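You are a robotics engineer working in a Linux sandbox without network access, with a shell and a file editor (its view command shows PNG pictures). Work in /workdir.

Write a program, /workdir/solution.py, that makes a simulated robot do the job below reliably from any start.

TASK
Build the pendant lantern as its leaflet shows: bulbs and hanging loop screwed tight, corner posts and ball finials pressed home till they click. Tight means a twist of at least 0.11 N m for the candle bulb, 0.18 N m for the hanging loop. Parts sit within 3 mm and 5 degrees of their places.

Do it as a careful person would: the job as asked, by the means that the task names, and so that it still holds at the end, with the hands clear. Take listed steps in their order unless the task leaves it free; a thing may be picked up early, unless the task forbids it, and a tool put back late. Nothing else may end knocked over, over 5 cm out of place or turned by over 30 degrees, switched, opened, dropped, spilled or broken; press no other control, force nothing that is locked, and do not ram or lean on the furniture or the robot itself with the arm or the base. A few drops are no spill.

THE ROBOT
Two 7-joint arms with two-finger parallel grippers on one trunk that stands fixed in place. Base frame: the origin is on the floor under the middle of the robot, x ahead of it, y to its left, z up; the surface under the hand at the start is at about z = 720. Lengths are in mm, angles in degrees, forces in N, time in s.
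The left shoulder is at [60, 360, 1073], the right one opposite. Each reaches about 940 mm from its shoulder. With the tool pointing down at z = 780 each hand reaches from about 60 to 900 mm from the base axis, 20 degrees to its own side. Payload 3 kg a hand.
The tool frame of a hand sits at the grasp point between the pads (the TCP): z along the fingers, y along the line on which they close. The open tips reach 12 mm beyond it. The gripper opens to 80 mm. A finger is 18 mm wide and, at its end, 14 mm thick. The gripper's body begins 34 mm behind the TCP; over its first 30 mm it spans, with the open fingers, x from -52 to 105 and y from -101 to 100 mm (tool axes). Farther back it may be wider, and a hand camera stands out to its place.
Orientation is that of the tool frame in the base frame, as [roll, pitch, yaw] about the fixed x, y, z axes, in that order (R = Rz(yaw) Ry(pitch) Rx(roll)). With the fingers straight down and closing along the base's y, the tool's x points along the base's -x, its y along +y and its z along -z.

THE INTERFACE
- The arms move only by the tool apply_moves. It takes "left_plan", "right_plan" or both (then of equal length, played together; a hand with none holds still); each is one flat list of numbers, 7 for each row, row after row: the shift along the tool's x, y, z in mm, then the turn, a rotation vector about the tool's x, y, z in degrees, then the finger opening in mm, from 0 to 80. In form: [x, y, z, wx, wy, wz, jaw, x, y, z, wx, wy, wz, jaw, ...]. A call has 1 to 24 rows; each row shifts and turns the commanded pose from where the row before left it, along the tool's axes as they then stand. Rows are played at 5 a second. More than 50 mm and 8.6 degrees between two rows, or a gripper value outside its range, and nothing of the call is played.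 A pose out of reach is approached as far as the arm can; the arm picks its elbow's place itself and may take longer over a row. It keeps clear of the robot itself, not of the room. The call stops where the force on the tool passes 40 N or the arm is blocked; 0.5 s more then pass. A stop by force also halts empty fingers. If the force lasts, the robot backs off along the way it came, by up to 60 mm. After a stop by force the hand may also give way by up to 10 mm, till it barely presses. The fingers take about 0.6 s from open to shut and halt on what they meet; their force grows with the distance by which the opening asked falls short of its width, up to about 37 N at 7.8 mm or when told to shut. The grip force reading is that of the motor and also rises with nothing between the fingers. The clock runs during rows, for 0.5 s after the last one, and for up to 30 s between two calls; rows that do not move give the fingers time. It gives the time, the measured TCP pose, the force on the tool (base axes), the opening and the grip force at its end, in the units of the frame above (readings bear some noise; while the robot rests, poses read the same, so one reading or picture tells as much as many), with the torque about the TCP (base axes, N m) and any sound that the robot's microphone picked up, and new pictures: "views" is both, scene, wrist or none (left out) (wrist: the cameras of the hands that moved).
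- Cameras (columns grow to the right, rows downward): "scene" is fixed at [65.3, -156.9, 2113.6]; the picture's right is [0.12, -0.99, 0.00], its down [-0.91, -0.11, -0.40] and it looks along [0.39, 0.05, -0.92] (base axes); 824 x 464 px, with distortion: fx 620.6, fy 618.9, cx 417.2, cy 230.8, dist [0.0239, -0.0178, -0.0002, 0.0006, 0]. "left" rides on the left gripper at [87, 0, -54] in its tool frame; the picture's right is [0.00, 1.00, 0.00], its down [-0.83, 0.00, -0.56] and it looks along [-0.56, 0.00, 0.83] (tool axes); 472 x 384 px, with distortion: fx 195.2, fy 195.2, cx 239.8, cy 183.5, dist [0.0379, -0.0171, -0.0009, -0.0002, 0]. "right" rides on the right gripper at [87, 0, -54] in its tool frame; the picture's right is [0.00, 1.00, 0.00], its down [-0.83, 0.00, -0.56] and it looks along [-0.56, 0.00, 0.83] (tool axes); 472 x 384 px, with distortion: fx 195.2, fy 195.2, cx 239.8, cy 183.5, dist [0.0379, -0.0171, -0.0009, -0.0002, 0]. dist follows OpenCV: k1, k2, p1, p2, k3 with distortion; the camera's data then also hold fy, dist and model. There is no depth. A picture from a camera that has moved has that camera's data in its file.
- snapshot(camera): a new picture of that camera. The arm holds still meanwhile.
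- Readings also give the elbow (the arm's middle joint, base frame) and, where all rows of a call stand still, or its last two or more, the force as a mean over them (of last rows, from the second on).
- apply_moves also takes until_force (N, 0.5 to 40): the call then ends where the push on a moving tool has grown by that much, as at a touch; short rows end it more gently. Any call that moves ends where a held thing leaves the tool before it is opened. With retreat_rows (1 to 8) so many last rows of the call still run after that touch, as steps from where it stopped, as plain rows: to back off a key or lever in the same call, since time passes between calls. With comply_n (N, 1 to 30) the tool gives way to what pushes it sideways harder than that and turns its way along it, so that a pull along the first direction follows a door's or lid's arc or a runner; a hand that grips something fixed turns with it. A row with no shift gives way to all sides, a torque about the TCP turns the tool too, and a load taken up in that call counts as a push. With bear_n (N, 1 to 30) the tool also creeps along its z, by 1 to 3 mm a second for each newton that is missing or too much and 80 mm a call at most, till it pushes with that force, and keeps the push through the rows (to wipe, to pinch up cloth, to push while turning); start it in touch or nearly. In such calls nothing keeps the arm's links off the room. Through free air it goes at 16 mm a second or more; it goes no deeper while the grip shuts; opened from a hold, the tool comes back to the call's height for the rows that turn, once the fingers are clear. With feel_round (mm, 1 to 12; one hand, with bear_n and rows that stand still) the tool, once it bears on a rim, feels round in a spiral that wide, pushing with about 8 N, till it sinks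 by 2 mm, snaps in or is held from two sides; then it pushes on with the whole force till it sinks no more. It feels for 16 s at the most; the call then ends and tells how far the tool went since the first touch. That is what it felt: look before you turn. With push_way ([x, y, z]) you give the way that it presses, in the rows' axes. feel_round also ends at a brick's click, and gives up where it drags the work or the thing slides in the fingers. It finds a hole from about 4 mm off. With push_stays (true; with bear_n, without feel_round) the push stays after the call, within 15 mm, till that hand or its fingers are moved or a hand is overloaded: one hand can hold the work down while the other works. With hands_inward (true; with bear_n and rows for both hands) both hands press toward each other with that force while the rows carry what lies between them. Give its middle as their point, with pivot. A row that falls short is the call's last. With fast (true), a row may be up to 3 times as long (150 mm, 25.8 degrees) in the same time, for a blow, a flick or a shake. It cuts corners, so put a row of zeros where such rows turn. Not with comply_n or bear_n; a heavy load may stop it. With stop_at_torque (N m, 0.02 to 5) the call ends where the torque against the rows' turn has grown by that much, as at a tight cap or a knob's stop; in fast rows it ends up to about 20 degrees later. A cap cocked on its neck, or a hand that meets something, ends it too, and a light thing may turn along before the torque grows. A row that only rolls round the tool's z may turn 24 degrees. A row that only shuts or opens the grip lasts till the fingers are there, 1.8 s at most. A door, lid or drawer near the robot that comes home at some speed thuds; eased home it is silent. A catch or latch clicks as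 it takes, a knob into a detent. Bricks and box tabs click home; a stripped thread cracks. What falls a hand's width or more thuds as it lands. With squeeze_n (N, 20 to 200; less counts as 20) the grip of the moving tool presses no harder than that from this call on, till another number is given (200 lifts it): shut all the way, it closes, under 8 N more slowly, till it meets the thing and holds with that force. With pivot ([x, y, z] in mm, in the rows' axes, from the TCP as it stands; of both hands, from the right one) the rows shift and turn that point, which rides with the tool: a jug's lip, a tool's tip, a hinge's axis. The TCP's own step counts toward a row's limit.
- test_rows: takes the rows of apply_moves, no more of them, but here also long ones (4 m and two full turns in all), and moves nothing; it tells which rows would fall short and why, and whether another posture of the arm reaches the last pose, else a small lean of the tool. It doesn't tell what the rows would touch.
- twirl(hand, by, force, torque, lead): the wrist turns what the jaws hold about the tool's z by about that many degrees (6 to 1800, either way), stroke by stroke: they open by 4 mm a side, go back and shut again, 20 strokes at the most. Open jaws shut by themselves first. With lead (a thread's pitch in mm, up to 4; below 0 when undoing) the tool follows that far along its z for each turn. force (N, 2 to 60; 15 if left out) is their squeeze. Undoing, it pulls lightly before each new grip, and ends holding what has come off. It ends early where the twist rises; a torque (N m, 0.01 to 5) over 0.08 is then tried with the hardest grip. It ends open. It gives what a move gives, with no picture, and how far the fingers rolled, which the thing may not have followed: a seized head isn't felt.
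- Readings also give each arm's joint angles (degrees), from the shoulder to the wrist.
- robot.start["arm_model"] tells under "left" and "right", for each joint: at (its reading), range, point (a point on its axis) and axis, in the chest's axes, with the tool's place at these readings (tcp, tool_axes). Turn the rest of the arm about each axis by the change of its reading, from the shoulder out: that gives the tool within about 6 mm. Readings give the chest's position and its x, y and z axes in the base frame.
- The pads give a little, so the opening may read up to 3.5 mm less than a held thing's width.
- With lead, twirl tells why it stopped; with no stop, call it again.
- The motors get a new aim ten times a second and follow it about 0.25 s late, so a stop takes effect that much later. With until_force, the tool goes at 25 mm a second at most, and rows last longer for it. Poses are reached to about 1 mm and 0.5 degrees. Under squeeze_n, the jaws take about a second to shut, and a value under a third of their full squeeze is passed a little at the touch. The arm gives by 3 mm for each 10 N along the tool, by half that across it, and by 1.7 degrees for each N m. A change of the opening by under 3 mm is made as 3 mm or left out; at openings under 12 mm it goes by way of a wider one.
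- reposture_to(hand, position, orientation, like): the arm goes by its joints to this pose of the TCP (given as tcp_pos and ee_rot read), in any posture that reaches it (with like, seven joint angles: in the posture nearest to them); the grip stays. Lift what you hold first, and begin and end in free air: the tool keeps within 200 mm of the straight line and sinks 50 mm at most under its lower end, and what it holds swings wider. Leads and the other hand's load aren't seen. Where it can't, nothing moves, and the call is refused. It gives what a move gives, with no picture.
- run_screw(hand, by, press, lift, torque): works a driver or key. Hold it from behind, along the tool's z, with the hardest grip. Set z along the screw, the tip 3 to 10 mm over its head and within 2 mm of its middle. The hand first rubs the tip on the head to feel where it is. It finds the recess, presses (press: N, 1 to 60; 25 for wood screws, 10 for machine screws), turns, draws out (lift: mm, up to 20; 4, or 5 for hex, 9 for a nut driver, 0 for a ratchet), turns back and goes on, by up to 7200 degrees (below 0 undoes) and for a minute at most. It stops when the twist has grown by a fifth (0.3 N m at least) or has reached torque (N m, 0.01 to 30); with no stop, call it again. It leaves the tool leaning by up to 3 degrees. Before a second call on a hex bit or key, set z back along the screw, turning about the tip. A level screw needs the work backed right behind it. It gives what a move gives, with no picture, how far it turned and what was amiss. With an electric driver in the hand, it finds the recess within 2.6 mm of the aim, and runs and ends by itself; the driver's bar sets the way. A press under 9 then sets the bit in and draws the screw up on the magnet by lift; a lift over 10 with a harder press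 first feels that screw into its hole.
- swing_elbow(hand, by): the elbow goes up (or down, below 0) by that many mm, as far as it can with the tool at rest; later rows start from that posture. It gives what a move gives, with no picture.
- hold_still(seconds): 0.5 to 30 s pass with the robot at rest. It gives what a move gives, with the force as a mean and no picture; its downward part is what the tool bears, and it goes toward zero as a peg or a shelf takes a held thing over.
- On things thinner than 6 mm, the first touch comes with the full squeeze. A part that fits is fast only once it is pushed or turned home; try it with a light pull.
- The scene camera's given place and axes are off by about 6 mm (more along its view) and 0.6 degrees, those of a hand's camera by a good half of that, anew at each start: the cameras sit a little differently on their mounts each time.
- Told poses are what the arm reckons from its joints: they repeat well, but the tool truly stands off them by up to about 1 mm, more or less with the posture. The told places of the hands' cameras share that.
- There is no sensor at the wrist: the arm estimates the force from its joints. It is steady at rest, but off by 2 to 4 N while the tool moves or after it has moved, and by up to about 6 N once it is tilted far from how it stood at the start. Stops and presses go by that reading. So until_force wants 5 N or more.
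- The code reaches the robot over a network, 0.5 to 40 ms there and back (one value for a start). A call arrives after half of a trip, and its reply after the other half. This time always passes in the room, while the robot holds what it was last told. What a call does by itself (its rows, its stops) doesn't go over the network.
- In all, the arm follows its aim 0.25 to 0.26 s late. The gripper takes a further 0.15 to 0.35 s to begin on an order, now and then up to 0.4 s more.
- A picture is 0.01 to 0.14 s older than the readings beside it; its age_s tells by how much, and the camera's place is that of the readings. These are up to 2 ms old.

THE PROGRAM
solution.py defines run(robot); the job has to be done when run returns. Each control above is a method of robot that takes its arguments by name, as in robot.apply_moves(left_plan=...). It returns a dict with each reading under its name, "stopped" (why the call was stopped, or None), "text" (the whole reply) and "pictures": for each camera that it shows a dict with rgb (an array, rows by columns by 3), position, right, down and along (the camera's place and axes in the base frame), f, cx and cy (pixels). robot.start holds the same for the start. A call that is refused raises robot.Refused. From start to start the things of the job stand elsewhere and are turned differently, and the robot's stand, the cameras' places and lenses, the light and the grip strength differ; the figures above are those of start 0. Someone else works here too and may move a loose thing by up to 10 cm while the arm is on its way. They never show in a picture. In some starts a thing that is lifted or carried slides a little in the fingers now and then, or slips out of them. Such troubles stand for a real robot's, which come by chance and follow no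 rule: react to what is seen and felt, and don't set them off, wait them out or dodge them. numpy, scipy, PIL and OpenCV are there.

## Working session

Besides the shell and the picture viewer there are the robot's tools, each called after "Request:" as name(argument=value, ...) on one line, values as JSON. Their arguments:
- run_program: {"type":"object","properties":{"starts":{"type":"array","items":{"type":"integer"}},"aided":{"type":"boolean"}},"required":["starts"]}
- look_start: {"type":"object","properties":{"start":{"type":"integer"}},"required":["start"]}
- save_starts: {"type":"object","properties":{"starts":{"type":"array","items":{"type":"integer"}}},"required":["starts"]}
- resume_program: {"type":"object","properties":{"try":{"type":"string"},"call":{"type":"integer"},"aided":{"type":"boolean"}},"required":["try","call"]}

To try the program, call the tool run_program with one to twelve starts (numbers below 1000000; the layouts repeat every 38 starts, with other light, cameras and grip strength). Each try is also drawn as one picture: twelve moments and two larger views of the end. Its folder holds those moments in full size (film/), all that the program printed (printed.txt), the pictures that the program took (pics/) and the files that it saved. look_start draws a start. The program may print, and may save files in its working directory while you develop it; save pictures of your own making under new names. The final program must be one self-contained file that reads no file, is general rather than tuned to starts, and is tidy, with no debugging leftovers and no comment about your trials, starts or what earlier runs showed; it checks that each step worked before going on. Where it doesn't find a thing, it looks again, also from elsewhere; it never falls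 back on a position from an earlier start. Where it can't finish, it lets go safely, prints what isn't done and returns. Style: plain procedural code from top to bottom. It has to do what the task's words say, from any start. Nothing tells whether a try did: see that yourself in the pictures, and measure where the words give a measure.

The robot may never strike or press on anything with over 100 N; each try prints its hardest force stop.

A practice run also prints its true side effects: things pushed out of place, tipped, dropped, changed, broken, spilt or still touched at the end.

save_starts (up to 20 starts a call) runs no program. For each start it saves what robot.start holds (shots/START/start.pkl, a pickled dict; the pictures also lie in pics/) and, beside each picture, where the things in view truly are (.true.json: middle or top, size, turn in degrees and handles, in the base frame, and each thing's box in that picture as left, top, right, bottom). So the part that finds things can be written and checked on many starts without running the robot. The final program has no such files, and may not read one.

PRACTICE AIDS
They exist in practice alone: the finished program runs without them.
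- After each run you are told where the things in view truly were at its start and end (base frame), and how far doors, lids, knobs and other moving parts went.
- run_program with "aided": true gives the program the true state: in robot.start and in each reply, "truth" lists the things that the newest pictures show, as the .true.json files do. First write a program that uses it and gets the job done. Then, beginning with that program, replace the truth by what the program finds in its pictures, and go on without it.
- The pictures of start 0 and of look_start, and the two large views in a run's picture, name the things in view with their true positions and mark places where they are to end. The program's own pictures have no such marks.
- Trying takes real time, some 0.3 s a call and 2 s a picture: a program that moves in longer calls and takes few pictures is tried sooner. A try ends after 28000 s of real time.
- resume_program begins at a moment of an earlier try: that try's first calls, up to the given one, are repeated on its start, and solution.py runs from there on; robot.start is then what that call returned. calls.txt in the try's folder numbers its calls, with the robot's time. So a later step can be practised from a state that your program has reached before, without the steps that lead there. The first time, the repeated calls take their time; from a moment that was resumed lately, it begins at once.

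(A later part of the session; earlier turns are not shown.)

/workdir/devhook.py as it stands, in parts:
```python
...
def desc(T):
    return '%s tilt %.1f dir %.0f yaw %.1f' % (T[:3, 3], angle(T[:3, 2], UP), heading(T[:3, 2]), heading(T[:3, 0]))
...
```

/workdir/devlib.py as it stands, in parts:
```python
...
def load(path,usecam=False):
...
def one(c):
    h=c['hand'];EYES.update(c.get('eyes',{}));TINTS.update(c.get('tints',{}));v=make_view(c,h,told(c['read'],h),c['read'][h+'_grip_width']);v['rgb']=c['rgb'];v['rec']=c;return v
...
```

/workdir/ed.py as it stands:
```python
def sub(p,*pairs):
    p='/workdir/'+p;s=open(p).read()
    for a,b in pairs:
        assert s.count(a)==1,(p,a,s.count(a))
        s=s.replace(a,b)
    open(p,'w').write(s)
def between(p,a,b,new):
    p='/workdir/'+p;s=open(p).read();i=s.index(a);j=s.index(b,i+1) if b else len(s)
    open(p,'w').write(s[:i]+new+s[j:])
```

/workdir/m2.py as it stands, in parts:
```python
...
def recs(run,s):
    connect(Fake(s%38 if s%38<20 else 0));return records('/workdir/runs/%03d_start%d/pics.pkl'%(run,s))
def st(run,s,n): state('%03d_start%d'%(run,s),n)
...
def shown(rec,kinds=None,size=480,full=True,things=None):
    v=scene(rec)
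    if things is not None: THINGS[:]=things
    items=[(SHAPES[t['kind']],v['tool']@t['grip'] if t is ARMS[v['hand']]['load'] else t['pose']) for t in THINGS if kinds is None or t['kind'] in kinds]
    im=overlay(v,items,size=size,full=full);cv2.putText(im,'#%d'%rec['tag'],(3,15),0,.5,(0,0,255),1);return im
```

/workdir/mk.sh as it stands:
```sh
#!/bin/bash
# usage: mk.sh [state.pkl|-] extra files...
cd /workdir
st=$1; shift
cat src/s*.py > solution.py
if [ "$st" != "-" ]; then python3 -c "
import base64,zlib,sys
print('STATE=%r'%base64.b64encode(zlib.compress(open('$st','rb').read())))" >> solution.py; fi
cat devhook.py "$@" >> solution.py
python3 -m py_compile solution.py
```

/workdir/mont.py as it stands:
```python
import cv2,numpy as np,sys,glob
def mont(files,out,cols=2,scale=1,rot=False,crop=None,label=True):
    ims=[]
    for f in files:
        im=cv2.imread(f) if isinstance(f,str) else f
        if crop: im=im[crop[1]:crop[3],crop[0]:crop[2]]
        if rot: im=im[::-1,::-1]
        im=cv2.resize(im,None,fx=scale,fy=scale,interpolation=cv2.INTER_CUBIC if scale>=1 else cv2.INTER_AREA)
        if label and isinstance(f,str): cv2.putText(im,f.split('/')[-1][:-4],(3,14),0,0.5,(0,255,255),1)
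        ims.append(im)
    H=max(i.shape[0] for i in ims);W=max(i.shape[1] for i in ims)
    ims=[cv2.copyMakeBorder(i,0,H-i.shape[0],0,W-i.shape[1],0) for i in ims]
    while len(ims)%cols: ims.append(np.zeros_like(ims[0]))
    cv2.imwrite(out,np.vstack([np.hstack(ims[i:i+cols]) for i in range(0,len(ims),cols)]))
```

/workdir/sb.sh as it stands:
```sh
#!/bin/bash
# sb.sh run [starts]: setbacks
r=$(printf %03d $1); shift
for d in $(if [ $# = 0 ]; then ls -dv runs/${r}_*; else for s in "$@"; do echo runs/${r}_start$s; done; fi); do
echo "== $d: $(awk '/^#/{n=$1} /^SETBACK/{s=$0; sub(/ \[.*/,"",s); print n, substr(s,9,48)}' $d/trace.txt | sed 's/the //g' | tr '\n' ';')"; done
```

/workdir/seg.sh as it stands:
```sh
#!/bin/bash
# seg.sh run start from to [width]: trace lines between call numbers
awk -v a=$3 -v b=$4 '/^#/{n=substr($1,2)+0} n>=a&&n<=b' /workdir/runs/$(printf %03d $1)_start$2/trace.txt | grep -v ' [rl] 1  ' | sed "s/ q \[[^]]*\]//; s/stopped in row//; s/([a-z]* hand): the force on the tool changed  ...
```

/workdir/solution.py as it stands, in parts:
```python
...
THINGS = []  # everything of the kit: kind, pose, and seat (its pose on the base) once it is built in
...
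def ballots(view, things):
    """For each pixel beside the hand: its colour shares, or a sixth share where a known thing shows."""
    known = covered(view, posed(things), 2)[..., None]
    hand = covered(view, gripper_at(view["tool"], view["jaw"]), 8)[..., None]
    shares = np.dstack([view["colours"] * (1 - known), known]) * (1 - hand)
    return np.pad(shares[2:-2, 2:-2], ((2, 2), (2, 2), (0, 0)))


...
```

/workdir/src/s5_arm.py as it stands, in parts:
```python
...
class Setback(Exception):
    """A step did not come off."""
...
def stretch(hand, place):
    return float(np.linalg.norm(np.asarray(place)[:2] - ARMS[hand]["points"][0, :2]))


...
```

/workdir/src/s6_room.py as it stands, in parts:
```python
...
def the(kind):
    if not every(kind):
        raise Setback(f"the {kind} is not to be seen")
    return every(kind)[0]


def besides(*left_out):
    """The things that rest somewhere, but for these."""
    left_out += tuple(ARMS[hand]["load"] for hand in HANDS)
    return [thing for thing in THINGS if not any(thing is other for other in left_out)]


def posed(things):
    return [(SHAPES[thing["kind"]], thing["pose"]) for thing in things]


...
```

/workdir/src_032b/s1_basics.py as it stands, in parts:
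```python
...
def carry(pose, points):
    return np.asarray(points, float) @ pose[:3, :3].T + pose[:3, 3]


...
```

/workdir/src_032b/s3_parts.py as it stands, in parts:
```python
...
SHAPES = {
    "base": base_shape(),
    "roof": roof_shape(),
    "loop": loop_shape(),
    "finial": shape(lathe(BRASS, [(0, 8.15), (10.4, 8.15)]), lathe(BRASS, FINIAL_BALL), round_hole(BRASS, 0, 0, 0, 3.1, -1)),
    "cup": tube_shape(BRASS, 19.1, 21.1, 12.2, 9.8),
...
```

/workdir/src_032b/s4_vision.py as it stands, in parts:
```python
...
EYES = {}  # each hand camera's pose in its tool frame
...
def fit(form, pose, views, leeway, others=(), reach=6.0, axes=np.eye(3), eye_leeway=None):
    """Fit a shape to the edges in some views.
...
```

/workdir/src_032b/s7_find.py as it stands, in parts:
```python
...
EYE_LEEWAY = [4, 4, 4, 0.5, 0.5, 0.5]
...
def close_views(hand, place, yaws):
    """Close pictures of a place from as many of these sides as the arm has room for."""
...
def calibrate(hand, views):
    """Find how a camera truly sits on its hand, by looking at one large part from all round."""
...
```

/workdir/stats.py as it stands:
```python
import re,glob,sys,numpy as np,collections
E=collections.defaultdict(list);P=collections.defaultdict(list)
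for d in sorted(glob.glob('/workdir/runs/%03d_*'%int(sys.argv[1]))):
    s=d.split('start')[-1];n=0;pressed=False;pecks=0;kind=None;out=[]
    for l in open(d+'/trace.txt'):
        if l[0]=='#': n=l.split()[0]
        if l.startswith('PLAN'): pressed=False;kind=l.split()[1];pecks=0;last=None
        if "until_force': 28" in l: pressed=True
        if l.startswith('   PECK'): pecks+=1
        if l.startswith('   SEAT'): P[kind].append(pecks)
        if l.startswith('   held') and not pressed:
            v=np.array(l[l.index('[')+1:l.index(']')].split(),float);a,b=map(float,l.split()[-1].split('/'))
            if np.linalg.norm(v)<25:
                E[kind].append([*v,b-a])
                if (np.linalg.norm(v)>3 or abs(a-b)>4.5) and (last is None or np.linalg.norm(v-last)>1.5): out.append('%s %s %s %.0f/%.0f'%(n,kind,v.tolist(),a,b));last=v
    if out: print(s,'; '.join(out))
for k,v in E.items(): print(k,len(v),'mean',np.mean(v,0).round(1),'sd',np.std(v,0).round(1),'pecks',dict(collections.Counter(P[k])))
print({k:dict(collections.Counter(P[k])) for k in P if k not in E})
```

```bash
cd /workdir; ./sb.sh 33; python3 stats.py 33 2>&1 | tail -40; ls runs/033_start12 | grep -v state_ | head -20; cat runs/033_start12/printed.txt
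```

```text
== runs/033_start0: #776 finial slipped out of fingers;
== runs/033_start1: 
== runs/033_start2: #79 cup slipped out of fingers;#246 sleeve slipped out of fingers;#747 finial slipped out of fingers;#916 collar slipped out of fingers;#963 a collar is no longer where it was;
== runs/033_start4: 
== runs/033_start6: 
== runs/033_start9: 
== runs/033_start12: #68 base is not to be seen;
== runs/033_start13: 
== runs/033_start14: 
== runs/033_start19: #763 finial slipped out of fingers;
== runs/033_start43: 
== runs/033_start48: #771 loop slipped out of fingers;
0 #397 bulb [-2.8, -0.3, 0.6] 0/5; #649 roof [-0.1, -0.4, 3.3] 0/0; #679 finial [2.8, -0.1, 1.6] 0/4
1 #108 cup [-0.3, 0.1, 4.8] 0/0; #376 bulb [-2.6, -0.8, -1.3] 0/1
12 #392 bulb [-3.1, -0.7, -1.3] 0/1
19 #246 bulb [-1.2, 0.1, 9.8] 98/102; #295 bulb [-5.0, -0.6, 5.6] 0/4; #828 finial [-1.5, -0.4, 3.0] 0/1
2 #362 bulb [-3.1, -0.7, 2.4] 0/2
43 #361 bulb [1.7, 1.5, 2.0] 0/1
48 #84 cup [0.7, -0.2, 5.2] 0/0; #279 bulb [2.2, -0.3, 3.3] 90/87; #347 bulb [-2.9, -0.9, -0.4] 0/2
9 #83 cup [0.1, -0.1, 4.3] 0/0
cup 147 mean [-0.1  0.   0.3 -0.1] sd [0.6 0.4 0.9 0.3] pecks {1: 36}
sleeve 148 mean [ 0.   0.  -0.   0.1] sd [0.6 0.5 0.4 0.4] pecks {1: 35, 2: 1}
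bulb 168 mean [-1.4 -0.2  1.   0.9] sd [1.3 0.5 2.2 1.6] pecks {1: 34, 3: 1, 2: 1}
post 96 mean [ 0.4 -0.1 -0.2 -0.1] sd [0.7 0.5 0.3 0.4] pecks {1: 52}
roof 48 mean [ 0.1 -0.4 -0.4 -0.2] sd [0.5 0.5 0.7 0.2] pecks {1: 12}
finial 97 mean [0.3 0.  0.3 1.7] sd [0.8 0.5 0.8 1. ] pecks {1: 48}
collar 48 mean [ 0.4  0.1 -0.2 -0.1] sd [0.7 0.4 0.4 0.1] pecks {1: 16}
{'loop': {1: 12}}
calls.txt
film
film.png
pics
pics.pkl
printed.txt
solution.py
trace.txt
Setback: the base is not to be seen.
The lantern is built.
```

View /workdir/runs/033_start2/film.png

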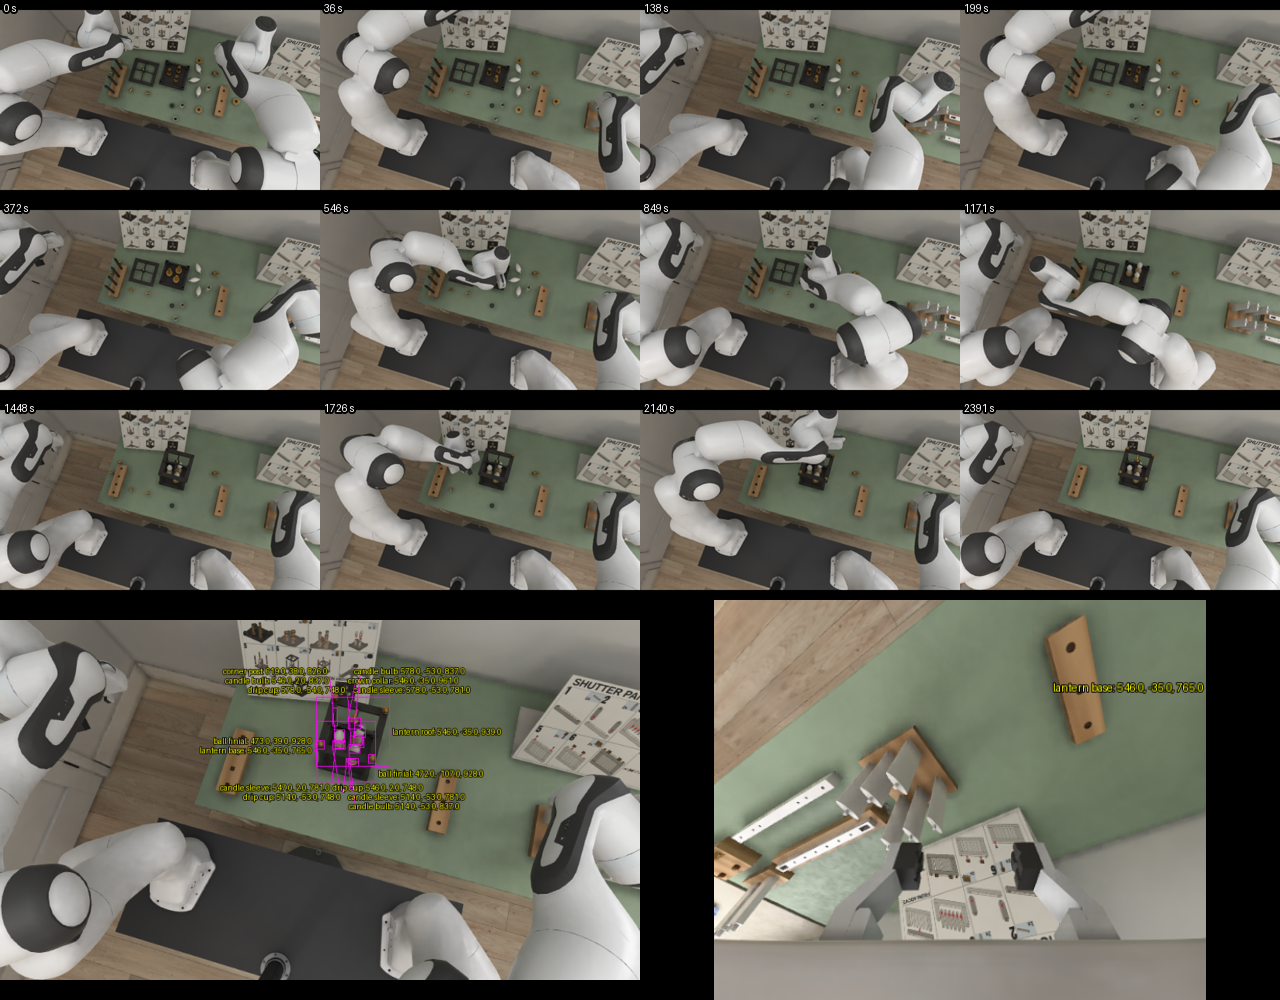

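```bash
cd /workdir; ./seg.sh 33 12 0 140 170 | grep -v '^#.* [rl] [0-9]' | grep -v look | head -60; echo; ./seg.sh 33 2 905 1010 190 | grep -v 'look [0-9]*$' | grep -v '^#9[2-4][0-9]\|^#9[7-9][0-9]' | head -60
```

```text
 fit base first_survey moved [5.2 1.9 0.] [-0. -0. -0.2] agree 0.79 ERR [2.2 -1.8 1.] tilt 0.0/0.0
 fit base first_survey moved [0. -0. 0.] [-0. 0. -0.] agree 0.75 ERR [2.2 -1.8 1.] tilt 0.0/0.0
 fit roof calibrate moved [4.6 -0. 0.] [-0. -0. -0.] agree 0.56 
 fit base calibrate moved [-1.8 1.8 -0.] [0. 0. 0.] agree 0.83 ERR [0.3 -0. 1.] tilt 0.0/0.0
 fit base take_stock moved [6.2 -1. 0.] [-0. -0. 0.] agree 0.53 ERR [6.5 -1. 1.] tilt 0.0/0.0
 fit base take_stock moved [8.8 4.9 0.] [0. 0. 9.1] agree 0.09 ERR [15.8 1.9 1.] tilt 0.0/0.0
 fit base take_stock moved [-1.6 3.3 0.] [0. -0. 26.9] agree 0.28 ERR [5.4 0.3 1.] tilt 0.0/0.0
 fit base take_stock moved [-0.5 1.9 0.] [0. -0. 20.] agree 0.53 ERR [6.5 -1.1 1.] tilt 0.0/0.0
 fit base take_stock moved [-0.5 2. 0.] [0. 0. 10.] agree 0.53 ERR [6.5 -1. 1.] tilt 0.0/0.0
 fit base take_stock moved [-0.5 2. 0.] [-0. -0. 0.] agree 0.53 ERR [6.5 -1. 1.] tilt 0.0/0.0
 fit base take_stock moved [-0.5 1.9 0.] [-0. -0. -10.] agree 0.53 ERR [6.5 -1.1 1.] tilt 0.0/0.0
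 fit base take_stock moved [-0.5 2. 0.] [-0. -0. -20.] agree 0.53 ERR [6.5 -1. 1.] tilt 0.0/0.0
 fit base take_stock moved [-3.3 -0.8 -0.] [-0. 0. -23.3] agree 0.20 ERR [3.7 -3.8 1.] tilt 0.0/0.0
 fit base take_stock moved [-0.9 -2.5 0.] [-0. 0. -10.1] agree 0.07 ERR [6.1 -5.5 1.] tilt 0.0/0.0
 fit base take_stock moved [-2.1 -2.8 -0.] [0. -0. -0.1] agree 0.02 
 fit base take_stock moved [-0.3 -1.8 -0.] [0. 0. 28.5] agree 0.29 
 fit base take_stock moved [-0.3 -1.8 -0.] [0. 0. 18.5] agree 0.29 
 fit base take_stock moved [-0.3 -1.8 -0.] [0. 0. 8.5] agree 0.29 
 fit base take_stock moved [-0.3 -1.8 -0.] [0. 0. -1.4] agree 0.28 
 fit base take_stock moved [-0.3 -1.8 -0.] [-0. 0. -11.4] agree 0.28 
 fit base take_stock moved [-0.3 -1.8 -0.] [-0. 0. -21.4] agree 0.29 
 fit base take_stock moved [-2.2 1.6 -0.] [-0. 0. -6.6] agree 0.03 
 fit base take_stock moved [-0.4 4.3 -0.] [0. 0. -0.3] agree 0.02 
 fit base take_stock moved [-4.9 2.6 -0.] [0. 0. 5.6] agree 0.04 
 fit base take_stock moved [3.7 -5. 0.] [0. -0. 13.7] agree 0.08 
 fit base take_stock moved [4.3 -6.5 0.] [0. -0. 7.3] agree 0.10 
 fit base take_stock moved [-0.7 -5.5 0.] [0. 0. 4.9] agree 0.13 
 fit base take_stock moved [0.2 -5.7 -0.] [0. -0. -1.1] agree 0.16 
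 fit base take_stock moved [0.4 -5.5 -0.] [-0. -0. -10.8] agree 0.16 
 fit base take_stock moved [-1.7 -5.3 0.] [-0. 0. -17.5] agree 0.14 
 fit base take_stock moved [0.7 -1.5 -0.] [0. -0. 2.6] agree 0.03 
 fit base take_stock moved [-3.9 -0.4 -0.] [-0. 0. -4.5] agree 0.03 
 fit base take_stock moved [0.9 5.2 -0.] [0. -0. 2.6] agree 0.03 
 fit base take_stock moved [0.4 1.4 0.] [0. -0. 1.5] agree 0.03 
 fit base take_stock moved [13.3 -3. 0.] [0. 0. 1.1] agree 0.05 
 fit base take_stock moved [5.2 1. 0.] [0. -0. 8.9] agree 0.11 
 fit base take_stock moved [-1.2 -0.3 0.] [-0. -0. -1.1] agree 0.10 
 fit base take_stock moved [-1.1 -0.6 0.] [-0. 0. -10.6] agree 0.09 
 fit base take_stock moved [3.7 -0.4 0.] [0. -0. 3.5] agree 0.05 
 fit base take_stock moved [4. 0.3 -0.] [-0. 0. -3.8] agree 0.05 
 fit base take_stock moved [14.3 10.8 0.] [-0. 0. -1.2] agree 0.08 
 fit base take_stock moved [-1.2 13.5 0.] [-0. -0. -2.] agree 0.08 
 fit base take_stock moved [0.5 3.6 -0.] [0. -0. 3.9] agree 0.04 
 fit base take_stock moved [-0. -4.6 0.] [0. 0. 9.9] agree 0.06 
 fit base take_stock moved [0.3 -3.7 0.] [-0. 0. 1.7] agree 0.06 
 fit base take_stock moved [4.6 4.6 0.] [-0. -0. -0.2] agree 0.10 
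 fit base take_stock moved [4. 4.7 0.] [-0. 0. -9.6] agree 0.10 
 fit base take_stock moved [-10.4 1.2 -0.] [0. 0. -0.6] agree 0.05 
 fit base take_stock moved [-0.8 -6.1 0.] [0. -0. 6.5] agree 0.07 
 fit base take_stock moved [-1. -5.3 0.] [0. -0. -0.6] agree 0.08 
 fit base take_stock moved [-1.8 -3. 0.] [-0. -0. -9.8] agree 0.05 
 fit base take_stock moved [-4.1 0.4 -0.] [0. 0. 5.3] agree 0.02 
 fit base take_stock moved [-6. 3.9 0.] [0. 0. 9.9] agree 0.07 
 fit base take_stock moved [-7. 10.2 0.] [-0. -0. 10.3] agree 0.15 
 fit base take_stock moved [-6.9 10.2 -0.] [-0. 0. 0.5] agree 0.15 
 fit base take_stock moved [-6.7 10.3 0.] [-0. 0. -9.4] agree 0.16 
 fit base take_stock moved [-4.2 12.6 0.] [-0. 0. -14.5] agree 0.13 
 fit base take_stock moved [-3.4 7.7 -0.] [-0. 0. -8.1] agree 0.07 
 fit base take_stock moved [-1.2 -0.8 0.] [0. 0. 0.3] agree 0.04 
 fit base first_survey moved [-1.7 0.6 0.] [-0. -0. 0.1] agree 0.79 ERR [4.8 -0.8 1.] tilt 0.0/0.0

#905 t1970 l 6 [472.2 39.6 998.6] [-172.8 0.2 0.1] F [1.4 -1. -0.4] w 0.0 31.6 
#906 t1971 l 4 jaw [472.2 39.6 998.6] [-172.8 0.2 0.1] F [1.3 -1. -0.3] w 48.0 0.2 
 fit roof sight_lantern moved [0.9 1. 0.1] [-0.1 -0. 0.3] agree 0.92 ERR [0.8 1. 0.1] tilt 0.1/0.0
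 SIGHT roof 225 0.92
 fit finial check_seat moved [0. -0.2 0.3] [-0. -0. 0.] agree 0.82 ERR [-0.3 0.5 0.3] tilt 0.0/0.0
 SEAT finial [0. -0.2 0.3] 0.82
CHECKPOINT 908 collar
PLAN collar left [343.1 -72.4 720.] tilt 0.0 dir 154 yaw 0.0 pick [-150. 0. 0.] to [546.1 -33.9 955.5] [-150.5 -0. -0.]
#909 t1984 l 14 [341.6 -71.5 778.6] [-150.2 -0.3 -0.1] F [-1.9 0.4 -1.8] w 48.0 0.0 
 fit collar look_again moved [0.3 0.4 -0.] [0. -0. 0.] agree 0.86 ERR [0.4 -0. -0.2] tilt 0.0/0.0
#912 t1986 l 4 jaw [341.7 -71.4 778.7] [-150.2 -0.2 -0.1] F [-1.9 0.3 -1.8] w 48.0 0.1 
#914 t1988 l 8 uf10.0} [343. -71.7 733.9] [-150.2 -0.3 -0.1] F [-0.2 -0.6 -0.1] w 48.0 0.0 
#915 t1990 l 4 jaw [342.9 -71.6 734.] [-150.2 -0.3 -0.1] F [-0.3 -0.5 -0.1] w 29.6 41.0 
#916 t1992 l 6 [342.9 -72.4 778.1] [-150.2 -0.2 -0.] F [-0.9 2.1 -2.1] w 0.0 31.0 6 (left hand): the held thing left the tool; the commanded pose is now the measured one 
SETBACK the collar slipped out of the fingers ['build', 'build_in', 'bring', 'transfer', 'take', 'rise', 'move', 'play']
#917 t1993 r 4 jaw [379.9 -560. 1080.1] [-30.1 -0.1 -0.1] F [-0.7 1. 1.7] w 48.0 0.0 
#918 t1995 l 4 jaw [342.9 -72.3 778.1] [-150.2 -0.3 -0.1] F [-1. 2. -2.1] w 10.0 0.1 
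#919 t1996 l 3 [342.9 -71.8 798.] [-150.2 -0.3 -0.] F [-1.3 0.1 -2.1] w 10.0 0.1 
#952 t2039 l 7 [480.1 209.8 1039.2] [0.1 24.8 -0.] F [0.1 0.4 -2.] w 79.6 0.1 
#955 t2041 l 6 [479.7 40.2 1039.1] [0.1 24.9 0.1] F [-0.8 -0.1 -1.8] w 79.6 0.1 
#958 t2044 l 7 [680.7 39.9 1038.5] [0.1 15.3 0.3] F [-0.6 -0.4 -0.4] w 79.6 0.0 
 fit base take_stock moved [-0.6 -0.8 -0.] [0. -0. 0.1] agree 0.67 ERR [-0.5 0.3 1.] tilt 0.0/0.0
CHECKPOINT 960 scanned
CHECKPOINT 960 surveyed
CHECKPOINT 960 collar
PLAN collar left [341.2 -71.4 720.] tilt 0.0 dir 173 yaw 0.0 pick [15. -0. -0.] to [545.5 -34.7 955.5] [14.6 -0. 0.]
#961 t2060 l 19 [341. -70.8 778.] [15. -0.1 0.2] F [-2.2 1. -0.4] w 46.8 0.0 
SETBACK a collar is no longer where it was ['build', 'build_in', 'bring', 'transfer', 'take', 'look_again']
#964 t2062 r 4 jaw [379.9 -560.5 1079.5] [-29.9 -0.2 0.1] F [-0.2 0.5 0.8] w 80.0 0.0 
#965 t2064 l 4 jaw [341. -70.9 778.1] [15. -0.1 0.2] F [-2.1 0.8 -0.3] w 46.8 0.0 
#966 t2065 l 3 [341.4 -70.3 797.8] [15. -0.2 0.2] F [-1.9 1.7 -2.3] w 46.8 0.0 
#967 t2070 l 21 [379.7 560.6 1080.5] [29.9 0.1 -0.1] F [-2.5 -0.7 -1.1] w 46.8 0.1 
#968 t2072 r 7 [479.8 -480.4 1039.] [0.1 24.7 0.1] F [1.2 0.1 0.7] w 80.0 0.1 
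#1000 t2107 l 6 [479.3 40. 1039.8] [-0. 24.9 0.1] F [-1.7 0.1 -0.9] w 79.6 0.1 
#1003 t2110 l 7 [680.2 40.1 1040.1] [-0.1 15.2 0.1] F [0. 0.2 -0.2] w 79.6 0.1 
 fit base take_stock moved [-0. 0.1 -0.] [0. -0. -0.1] agree 0.66 ERR [-0.5 0.4 1.] tilt 0.0/0.0
CHECKPOINT 1005 scanned
CHECKPOINT 1005 surveyed
CHECKPOINT 1005 collar
PLAN collar left [359. -2.6 720.] tilt 0.0 dir -155 yaw -0.0 pick [15. -0. 0.] to [545.5 -34.6 955.5] [14.5 -0. 0.]
#1006 t2124 l 20 [359.1 -2.5 778.8] [15. -0. -0.] F [-0.7 0.2 -1.7] w 46.8 0.0 
 fit collar look_again moved [-0.4 0.1 -0.] [-0. 0. -0.] agree 0.88 ERR [-0.3 -0.5 -0.2] tilt 0.0/0.0
#1009 t2126 l 4 jaw [359.2 -2.4 778.9] [15. 0. -0.] F [-0.7 0. -1.8] w 46.8 0.1 
```

```bash
cd /workdir; grep -h "calibrate moved" runs/03[0-3]_start*/trace.txt | awk '{for(i=1;i<=NF;i++) if($i=="agree") printf "%s:%s ", $2, $(i+1)}'; echo; grep -n "calibrate moved\|first_survey moved" runs/033_start12/trace.txt | cut -c1-170; grep "look" runs/033_start12/trace.txt | sed -n 13,22p | cut -c1-100; cat devlib.py
```

```text
roof:0.97 base:0.83 roof:0.97 base:0.85 roof:0.97 base:0.84 roof:0.95 base:0.88 roof:0.96 base:0.84 roof:0.97 base:0.83 roof:0.97 base:0.80 roof:0.95 base:0.83 roof:0.97 base:0.84 roof:0.96 base:0.85 roof:0.92 base:0.87 roof:0.97 base:0.85 roof:0.97 base:0.84 roof:0.95 base:0.88 roof:0.96 base:0.85 roof:0.97 base:0.83 roof:0.97 base:0.81 roof:0.95 base:0.83 roof:0.95 base:0.86 roof:0.93 base:0.87 roof:0.97 base:0.86 roof:0.95 base:0.87 roof:0.96 base:0.85 roof:0.56 base:0.83 base:0.78 base:0.85 roof:0.96 base:0.85 roof:0.97 base:0.85 roof:0.97 base:0.81 roof:0.93 base:0.85 roof:0.96 base:0.86 roof:0.97 base:0.86 roof:0.97 base:0.87 roof:0.96 base:0.85 roof:0.97 base:0.85 
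43:   fit base first_survey moved [5.2 1.9 0. ] [-0.  -0.  -0.2] agree 0.79 ERR [ 2.2 -1.8  1. ] tilt 0.0/0.0
44:   fit base first_survey moved [ 0. -0.  0.] [-0.  0. -0.] agree 0.75 ERR [ 2.2 -1.8  1. ] tilt 0.0/0.0
58:   fit roof calibrate moved [ 4.6 -0.   0. ] [-0. -0. -0.] agree 0.56 
72:   fit base calibrate moved [-1.8  1.8 -0. ] [0. 0. 0.] agree 0.83 ERR [ 0.3 -0.   1. ] tilt 0.0/0.0
170:   fit base first_survey moved [-1.7  0.6  0. ] [-0.  -0.   0.1] agree 0.79 ERR [ 4.8 -0.8  1. ] tilt 0.0/0.0
171:   fit base first_survey moved [ 0. -0.  0.] [-0.  0. -0.] agree 0.76 ERR [ 4.8 -0.8  1. ] tilt 0.0/0.0
185:   fit base calibrate moved [-4.1  0.7  0. ] [ 0.   0.  -0.1] agree 0.78 ERR [ 0.7 -0.1  1. ] tilt 0.0/0.0
200:   fit base calibrate moved [-0.5 -0.  -0. ] [-0.  0.  0.] agree 0.85 ERR [ 0.2 -0.2  1. ] tilt 0.0/0.0
#46 look 12 ['first_survey', 'calibrate', 'close_views']
#49 look 13 ['first_survey', 'calibrate', 'close_views']
#52 look 14 ['first_survey', 'calibrate', 'close_views']
#55 look 15 ['first_survey', 'calibrate', 'close_views']
#59 look 16 ['first_survey', 'calibrate', 'close_views']
#62 look 17 ['first_survey', 'calibrate', 'close_views']
#65 look 18 ['first_survey', 'calibrate', 'close_views']
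#68 look 19 ['first_survey', 'calibrate', 'close_views']
SETBACK the base is not to be seen ['build', 'look_over', 'first_survey', 'take_stock']
#75 look 20 ['build', 'look_over', 'scan']
import pickle,time
from mont import mont
np.set_printoptions(precision=2,suppress=True,linewidth=200)
def told(r,h):
    T=shift(*r[h+'_tcp_pos']);T[:3,:3]=Rotation.from_euler('xyz',r[h+'_ee_rot'],degrees=True).as_matrix();return T
def load(path,usecam=False):
    V=[]
    for c in records(path):
        h=c['hand'];T=told(c['read'],h)
        if usecam:
            C=shift(*c['position']);C[:3,:3]=Rotation.from_matrix(np.column_stack([c['right'],c['down'],c['along']])).as_matrix()
            N=shift(86.6,0,-54.4);s,k=0.5622,0.8270;N[:3,:3]=Rotation.from_matrix(np.column_stack([[0,1,0],[-k,0,-s],[-s,0,k]])).as_matrix()
            T=C@inverse(N)
        v=make_view(c,h,T,c['read'][h+'_grip_width']);v['rgb']=c['rgb'];v['tag']=c['tag'];v['rec']=c;V.append(v)
    return V
def overlay(view,items,size=560,pad=12,others=(),gamma=.7,full=False):
    pts=[]
    for form,pose in items:
        rows=edge_points(view,form,pose,list(others))
        if len(rows)<1: continue
        px,w,g=across_edges(view,carry(pose,rows[:,:3]),rows[:,3:6]@pose[:3,:3].T)
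        gap,cl=find_edges(view,px,w,rows[:,6],rows[:,7],2)
        pts+=[(p,(0,255,0) if (abs(a)<.8 and c>.2) else (0,0,255) if c>.2 else (255,128,0)) for p,a,c in zip(px,gap,cl)]
    if pts and not full:
        A=np.array([p for p,_ in pts]);c=(A.min(0)+A.max(0))/2;r=(A.max(0)-A.min(0)).max()/2+pad
    else: c=np.array([236,192.]);r=236
    s=size/2/r;M=np.array([[s,0,size/2-c[0]*s],[0,s,size/2-c[1]*s]])
    im=cv2.warpAffine(((view['rgb'][:,:,::-1]/255.)**gamma*255).astype(np.uint8),M,(size,size),flags=cv2.INTER_CUBIC)
    for p,col in pts: cv2.circle(im,tuple(np.round((p*s+M[:,2])*4).astype(int).tolist()),4,col,-1,cv2.LINE_AA,2)
    return im
def desc(T): 
    return '%s tilt %.1f dir %.0f yaw %.1f'%(T[:3,3],angle(T[:3,2],UP),heading(T[:3,2]),heading(T[:3,0]))
def fit_dims(maker,params,free,poses,groups,leeway,eye=False,reaches=(6,6,4,4,3,2,2,1.5,1.5,1.5),prior=5):
    """poses: list of poses; groups: list of view lists; joint Gauss-Newton incl. shape params"""
    params=dict(params);poses=list(poses);n=len(free);m=len(poses)
    sig=np.hstack([np.full(n,prior),np.tile(leeway,m),[4,4,4,1,1,1] if eye else np.zeros(6)]);K=1/np.maximum(sig,1e-4)**2
    from scipy.spatial import cKDTree
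    for span in reaches:
        form=maker(**params);forms=[maker(**{**params,k:params[k]+.002}) for k in free]
        J=[];G=[];C=[]
        for j,(pose,views) in enumerate(zip(poses,groups)):
            for v in views:
                rows=edge_points(v,form,pose,[])
                if len(rows)<4: continue
                P=carry(pose,rows[:,:3]);N=rows[:,3:6]@pose[:3,:3].T;E=camera(v)
                px,w,g=across_edges(v,P,N);gap,cl=find_edges(v,px,w,rows[:,6],rows[:,7],span)
                A=np.zeros((len(P),len(sig)))
                for i,f2 in enumerate(forms):
                    r2=edge_points(v,f2,pose,[]);d,ix=cKDTree(r2[:,:6]).query(rows[:,:6])
                    A[:,i]=np.where(d<.02,((r2[ix,:3]-rows[:,:3])*rows[:,3:6]).sum(1)/.002*g,0)
                pull=N*g[:,None]
                A[:,n+6*j:n+6*j+6]=np.hstack([pull,np.radians(np.cross(P-pose[:3,3],pull))])
                A[:,-6:]=np.hstack([-pull@E[:3,:3],-np.radians(np.cross(P-E[:3,3],pull))@E[:3,:3]])
                J.append(A);G.append(gap);C.append(cl)
        J=np.vstack(J);G=np.hstack(G);C=np.hstack(C);st=np.zeros(len(sig))
        for sc in(span,span/2,span/3):
            W=2*C/(1+((G-J@st)/sc)**2)**2;H=(J.T*W)@J+np.diag(K);st=np.linalg.solve(H,J.T@(W*G))
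        for i,k in enumerate(free): params[k]+=st[i]
        for j in range(m): poses[j]=nudged(poses[j],st[n+6*j:n+6*j+6],poses[j][:3,3].copy())
        if eye: h=groups[0][0]['hand'];EYES[h]=EYES[h]@shift(*st[-6:-3])@turn(*st[-3:])
    res=(G-J@st)[C>.2];sd=np.sqrt(np.diag(np.linalg.inv(H)))
    print('med|res| %.3f agree %.2f'%(np.median(abs(res)),np.mean((abs(G-J@st)<.8)&(C>.2))),{k:'%.2f±%.2f'%(params[k],s) for k,s in zip(free,sd)})
    for p in poses: print('   ',desc(p))
    return params,poses

def records(path):
    out=[]
    with open(path,'rb') as f:
        while True:
            try: x=pickle.load(f)
            except EOFError: return out
            out+= x if isinstance(x,list) else [x]
def one(c):
    h=c['hand'];EYES.update(c.get('eyes',{}));TINTS.update(c.get('tints',{}));v=make_view(c,h,told(c['read'],h),c['read'][h+'_grip_width']);v['rgb']=c['rgb'];v['rec']=c;return v
def scene(c):
    THINGS[:]=c['things']
    for h in HANDS: ARMS[h]['load']=None if c['load'][h] is None else THINGS[c['load'][h]]
    return one(c)
```

```bash
cd /workdir; cat > f36.py <<'EOF'
exec(open('m2.py').read())
R=recs(33,12)
for t in R[12]['things']: print(t['kind'],desc(t['pose']))
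mont([shown(R[i],['roof','base'],400) for i in (12,13,14,15)],'/workdir/v/a.png',4)
EOF
python3 f36.py | head -8
```

```text
base [665.18  -2.78 720.  ] tilt 0.0 dir 48 yaw -79.5
roof [653.61 210.42 720.  ] tilt 0.0 dir 91 yaw 9.0
block [ 632.64 -370.31  720.  ] tilt 0.0 dir 139 yaw 173.1
rack [645.16 383.07 720.  ] tilt 0.0 dir 88 yaw 8.6
post [562.03 369.45 728.  ] tilt 0.5 dir 97 yaw 10.0
post [728.5  395.48 728.  ] tilt 0.2 dir 121 yaw 5.6
post [617.99 377.96 728.  ] tilt 0.5 dir 112 yaw 6.1
post [672.51 385.77 728.01] tilt 0.7 dir 81 yaw 7.7
```

View /workdir/v/a.png

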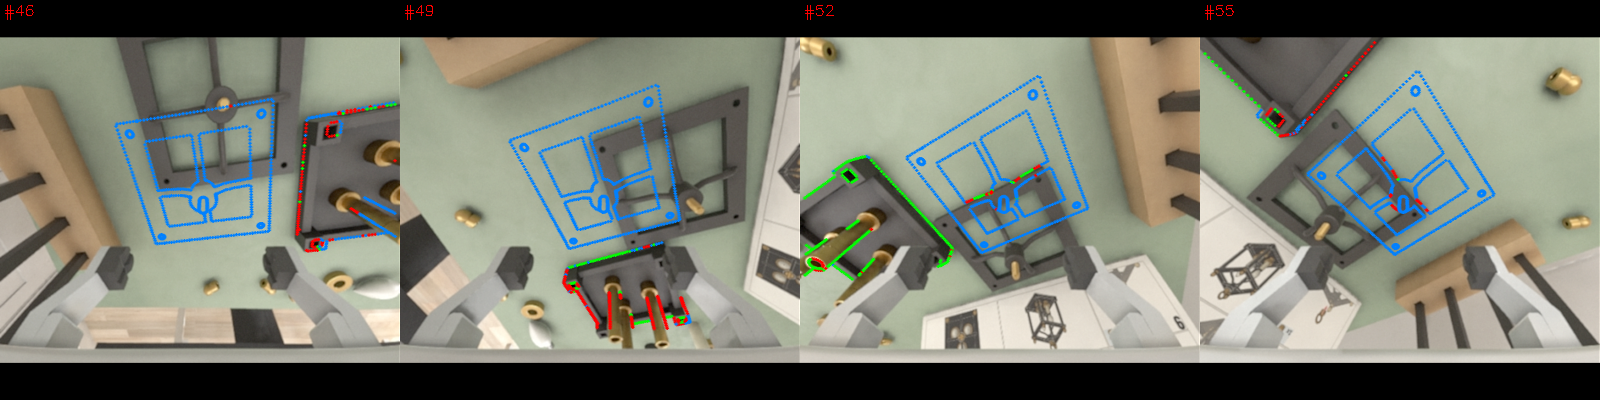

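```bash
cd /workdir; cat > e6.py <<'EOF'
from ed import *
between('src/s7_find.py','def calibrate(hand, views):','def first_survey','''def calibrate(hand, views):
    """Find how a camera truly sits on its hand, by looking at one large part from all round."""
    thing = min((the("base"), the("roof")), key=lambda one: stretch(hand, one["pose"][:3, 3]))
    form, others, before = SHAPES[thing["kind"]], posed(besides(thing)), EYES[hand]
    close = close_views(hand, carry(thing["pose"], form["middle"]), (-120, -40, 40, 120))
    own = close + [view for view in views if view["hand"] == hand]
    pose, _ = fit(form, thing["pose"], own, [6, 6, 0, 0, 0, 2], others, 12, eye_leeway=EYE_LEEWAY)
    if fit(form, pose, close or own, np.zeros(6), others, 2)[1] < 0.55:
        EYES[hand] = before
        raise Setback(f"the {thing['kind']} is no longer where it was")
    thing["pose"] = pose


''')
EOF
python3 e6.py; grep -l "crack" runs/03*/trace.txt; grep -ho "'heard': [^}]*" runs/03[0-3]*/trace.txt | sed 's/[0-9.]\+/N/g' | sort | uniq -c | sort -rn | head; ./sb.sh 32 9 19; ls runs/032_start9/state_* runs/032_start19/state_* | sed 's/.*state_//' | tr '\n' ' '; grep "CHECKPOINT" runs/032_start9/trace.txt | tail -22 | tr '\n' ';'; grep "CHECKPOINT" runs/032_start19/trace.txt | tail -22 | tr '\n' ';'
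```

```text
    193 'heard': 'snap'
      6 'heard': 'snap', 'stops so far': 'N, the hardest at N N'
      5 'heard': 'thud'
      1 'heard': 'thud, thud, thud, thud'
      1 'heard': 'thud, thud'
      1 'heard': 'thud', 'stops so far': 'N, the hardest at N N'
== runs/032_start9: #540 post slipped out of fingers;#662 something is in way of setting post down;#716 fingers did not close on post;#761 post does not look as it did;#806 post does not look as it did;#851 post does not look as it did;#901 fingers did not close on post;
== runs/032_start19: #518 post slipped out of fingers;#631 finial slipped out of fingers;#686 finial slipped out of fingers;#838 no finial is within reach;#881 no finial is within reach;#921 no finial is within reach;#961 no finial is within reach;#1001 no finial is within reach;#1041 no finial is within reach;#1082 no finial is within reach;
1001.pkl 1041.pkl 1082.pkl 123.pkl 150.pkl 177.pkl 205.pkl 234.pkl 260.pkl 292.pkl 329.pkl 360.pkl 391.pkl 422.pkl 451.pkl 482.pkl 510.pkl 562.pkl 590.pkl 617.pkl 674.pkl 69.pkl 727.pkl 761.pkl 795.pkl 838.pkl 881.pkl 921.pkl 96.pkl 961.pkl 126.pkl 154.pkl 196.pkl 223.pkl 264.pkl 291.pkl 323.pkl 349.pkl 382.pkl 407.pkl 438.pkl 470.pkl 499.pkl 528.pkl 583.pkl 596.pkl 68.pkl 709.pkl 758.pkl 803.pkl 848.pkl 894.pkl 97.pkl CHECKPOINT 438 post;CHECKPOINT 470 post;CHECKPOINT 499 post;CHECKPOINT 528 post;CHECKPOINT 583 scanned;CHECKPOINT 596 surveyed;CHECKPOINT 596 post;CHECKPOINT 709 scanned;CHECKPOINT 709 surveyed;CHECKPOINT 709 post;CHECKPOINT 758 scanned;CHECKPOINT 758 surveyed;CHECKPOINT 758 post;CHECKPOINT 803 scanned;CHECKPOINT 803 surveyed;CHECKPOINT 803 post;CHECKPOINT 848 scanned;CHECKPOINT 848 surveyed;CHECKPOINT 848 post;CHECKPOINT 894 scanned;CHECKPOINT 894 surveyed;CHECKPOINT 894 post;CHECKPOINT 727 finial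;CHECKPOINT 761 finial;CHECKPOINT 795 finial;CHECKPOINT 838 finial;CHECKPOINT 881 scanned;CHECKPOINT 881 surveyed;CHECKPOINT 881 finial;CHECKPOINT 921 scanned;CHECKPOINT 921 surveyed;CHECKPOINT 921 finial;CHECKPOINT 961 scanned;CHECKPOINT 961 surveyed;CHECKPOINT 961 finial;CHECKPOINT 1001 scanned;CHECKPOINT 1001 surveyed;CHECKPOINT 1001 finial;CHECKPOINT 1041 scanned;CHECKPOINT 1041 surveyed;CHECKPOINT 1041 finial;CHECKPOINT 1082 scanned;CHECKPOINT 1082 surveyed;CHECKPOINT 1082 finial;
```

```bash
cd /workdir; cat > mkres.py <<'EOF'
# mkres.py RUN START N [extra.py...]: solution.py that resumes from a checkpoint, with backdrops rebuilt
import sys,subprocess
exec(open('m2.py').read())
run,s,n=map(int,sys.argv[1:4]);d='/workdir/runs/%03d_start%d'%(run,s)
S=pickle.load(open(f'{d}/state_{n}.pkl','rb'))
if 'backdrops' not in S['ROOM']:
    first=min(int(l.split()[1]) for l in open(d+'/trace.txt') if l.startswith('CHECKPOINT'))
    R=[r for r in recs(run,s) if r['tag']<=first and r['who'][-1]=='scan'][-12:]
    V=[one(r) for r in R];st(run,s,first)
    S['ROOM']['backdrops']=[cv2.dilate(ballots(v,THINGS),np.ones((7,7))) for v in V]
S['ROOM']['backdrops']=[np.asarray(b)>=0.2 for b in S['ROOM']['backdrops']]
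pickle.dump(S,open('/tmp/res.pkl','wb'))
subprocess.run(['./mk.sh','/tmp/res.pkl']+sys.argv[4:])
EOF
python3 mkres.py 32 9 596; ls -la solution.py
```

```text
-rw-r--r-- 1 agent agent 328570 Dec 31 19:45 solution.py
```

Request:
resume_program(try="032_start9", call=596, aided=true)

```text
start 9: the program ran to its end; ended at 2045 s after 323 calls; force stops 0; side effects: none; picture: runs/034_start9/film.png
truly, at the start (base frame, mm): lantern base middle [725.0, -4.0, 765.0], turned -81.0 degrees; drip cup middle [553.0, -22.0, 726.0], turned -179.0 degrees; candle sleeve middle [691.0, -231.0, 747.0], turned 180.0 degrees; drip cup middle [878.0, -206.0, 726.0], turned 178.0 degrees; candle sleeve middle [647.0, -155.0, 747.0], turned 9.0 degrees; drip cup middle [609.0, -250.0, 726.0], turned -135.0 degrees; candle sleeve middle [714.0, -411.0, 747.0], turned 85.0 degrees; lantern roof middle [801.0, 215.0, 756.0], turned -88.0 degrees; crown collar middle [701.0, -154.0, 726.0], turned -19.0 degrees; candle bulb middle [811.0, -200.0, 736.0], turned -60.0 degrees; candle bulb middle [745.0, -178.0, 736.0], turned -71.0 degrees; candle bulb middle [773.0, -443.0, 736.0], turned -94.0 degrees; corner post middle [675.0, 363.0, 825.0], turned -81.0 degrees; ball finial middle [526.0, 278.0, 729.0], turned 40.0 degrees; corner post middle [730.0, 372.0, 825.0], turned -81.0 degrees; ball finial middle [579.0, -127.0, 729.0], turned 32.0 degrees
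truly, at the end (base frame, mm): lantern base middle [724.0, -5.0, 765.0], turned -81.0 degrees; drip cup middle [760.0, 1.0, 748.0], turned 175.0 degrees; candle sleeve middle [761.0, 1.0, 781.0], turned 174.0 degrees; drip cup middle [700.0, 24.0, 748.0], turned 142.0 degrees; candle sleeve middle [710.0, -40.0, 781.0], turned 4.0 degrees; drip cup middle [711.0, -40.0, 748.0], turned -140.0 degrees; candle sleeve middle [700.0, 24.0, 781.0], turned 79.0 degrees; lantern roof middle [724.0, -5.0, 939.0], turned -81.0 degrees; crown collar middle [723.0, -5.0, 961.0], turned -29.0 degrees; candle bulb middle [700.0, 24.0, 837.0], turned 168.0 degrees; candle bulb middle [711.0, -40.0, 837.0], turned -71.0 degrees; candle bulb middle [760.0, 1.0, 837.0], turned -56.0 degrees; corner post middle [808.0, -65.0, 826.0], turned -81.0 degrees; ball finial middle [808.0, -65.0, 928.0], turned -90.0 degrees; corner post middle [784.0, 79.0, 826.0], turned -81.0 degrees; ball finial middle [640.0, 55.0, 928.0], turned 132.0 degrees
The lantern is built.
```

```bash
cd /workdir; grep "^PLAN\|^PUSH" runs/034_start9/trace.txt | head -3 | cut -c1-200; python3 mkres.py 32 19 838; ls -la solution.py
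```

```text
PLAN post right [714.4 214.5 736.9] tilt 82.7 dir -119 yaw -31.9 pick [61.2 -0.  -0. ] to [ 648.8 -381.2  726. ] [ 45.   -7.3 -23.1]
PLAN post right [ 648.8 -381.2  726. ] tilt 90.0 dir -135 yaw -45.0 pick [-135.   45.   -0.] to [639.8  55.7 730. ] [  9.3 -45.    0. ]
PLAN roof left [801.1 214.7 720. ] tilt 0.0 dir -180 yaw -88.4 pick [-58.4  -0.    0. ] to [723.2  -5.  903.5] [-50.9  -0.    0. ]
-rw-r--r-- 1 agent agent 347234 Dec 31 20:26 solution.py
```

Request:
resume_program(try="032_start19", call=838, aided=true)

```text
start 19: the program ran to its end; ended at 2242 s after 259 calls; force stops 0; side effects: none; picture: runs/035_start19/film.png
truly, at the start (base frame, mm): lantern base middle [565.0, -121.0, 765.0], turned 99.0 degrees; drip cup middle [390.0, -399.0, 726.0], turned -144.0 degrees; candle sleeve middle [735.0, -189.0, 747.0], turned 19.0 degrees; drip cup middle [726.0, -405.0, 726.0], turned -70.0 degrees; candle sleeve middle [474.0, -532.0, 747.0], turned -60.0 degrees; drip cup middle [432.0, 30.0, 726.0], turned -7.0 degrees; candle sleeve middle [437.0, -332.0, 747.0], turned -139.0 degrees; lantern roof middle [590.0, 141.0, 756.0], turned -86.0 degrees; crown collar middle [364.0, -293.0, 726.0], turned 157.0 degrees; candle bulb middle [694.0, -259.0, 736.0], turned 81.0 degrees; candle bulb middle [385.0, -462.0, 735.0], turned -84.0 degrees; candle bulb middle [526.0, -304.0, 736.0], turned 93.0 degrees; corner post middle [532.0, 283.0, 825.0], turned -89.0 degrees; ball finial middle [719.0, 42.0, 729.0], turned 8.0 degrees; corner post middle [588.0, 284.0, 825.0], turned -89.0 degrees; ball finial middle [388.0, -178.0, 729.0], turned -89.0 degrees
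truly, at the end (base frame, mm): lantern base middle [563.0, -122.0, 765.0], turned 99.0 degrees; drip cup middle [527.0, -127.0, 748.0], turned -153.0 degrees; candle sleeve middle [586.0, -151.0, 781.0], turned 9.0 degrees; drip cup middle [576.0, -88.0, 748.0], turned -76.0 degrees; candle sleeve middle [577.0, -87.0, 781.0], turned -66.0 degrees; drip cup middle [586.0, -150.0, 748.0], turned 2.0 degrees; candle sleeve middle [527.0, -127.0, 781.0], turned -129.0 degrees; lantern roof middle [563.0, -121.0, 939.0], turned -82.0 degrees; crown collar middle [364.0, -293.0, 726.0], turned 157.0 degrees; candle bulb middle [586.0, -151.0, 837.0], turned -28.0 degrees; candle bulb middle [526.0, -127.0, 837.0], turned -38.0 degrees; candle bulb middle [577.0, -87.0, 837.0], turned 139.0 degrees; corner post middle [646.0, -183.0, 826.0], turned -81.0 degrees; ball finial middle [624.0, -39.0, 928.0], turned 73.0 degrees; corner post middle [480.0, -60.0, 826.0], turned -82.0 degrees; ball finial middle [487.0, -227.0, 729.0], turned 54.0 degrees
Setback: a finial had to be pushed into the open.
Setback: no finial is within reach.
Setback: no finial is within reach.
Setback: no finial is within reach.
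Setback: no finial is within reach.
Setback: no finial is within reach.
Setback: no finial is within reach.
Not built in: finial, collar, loop.
```

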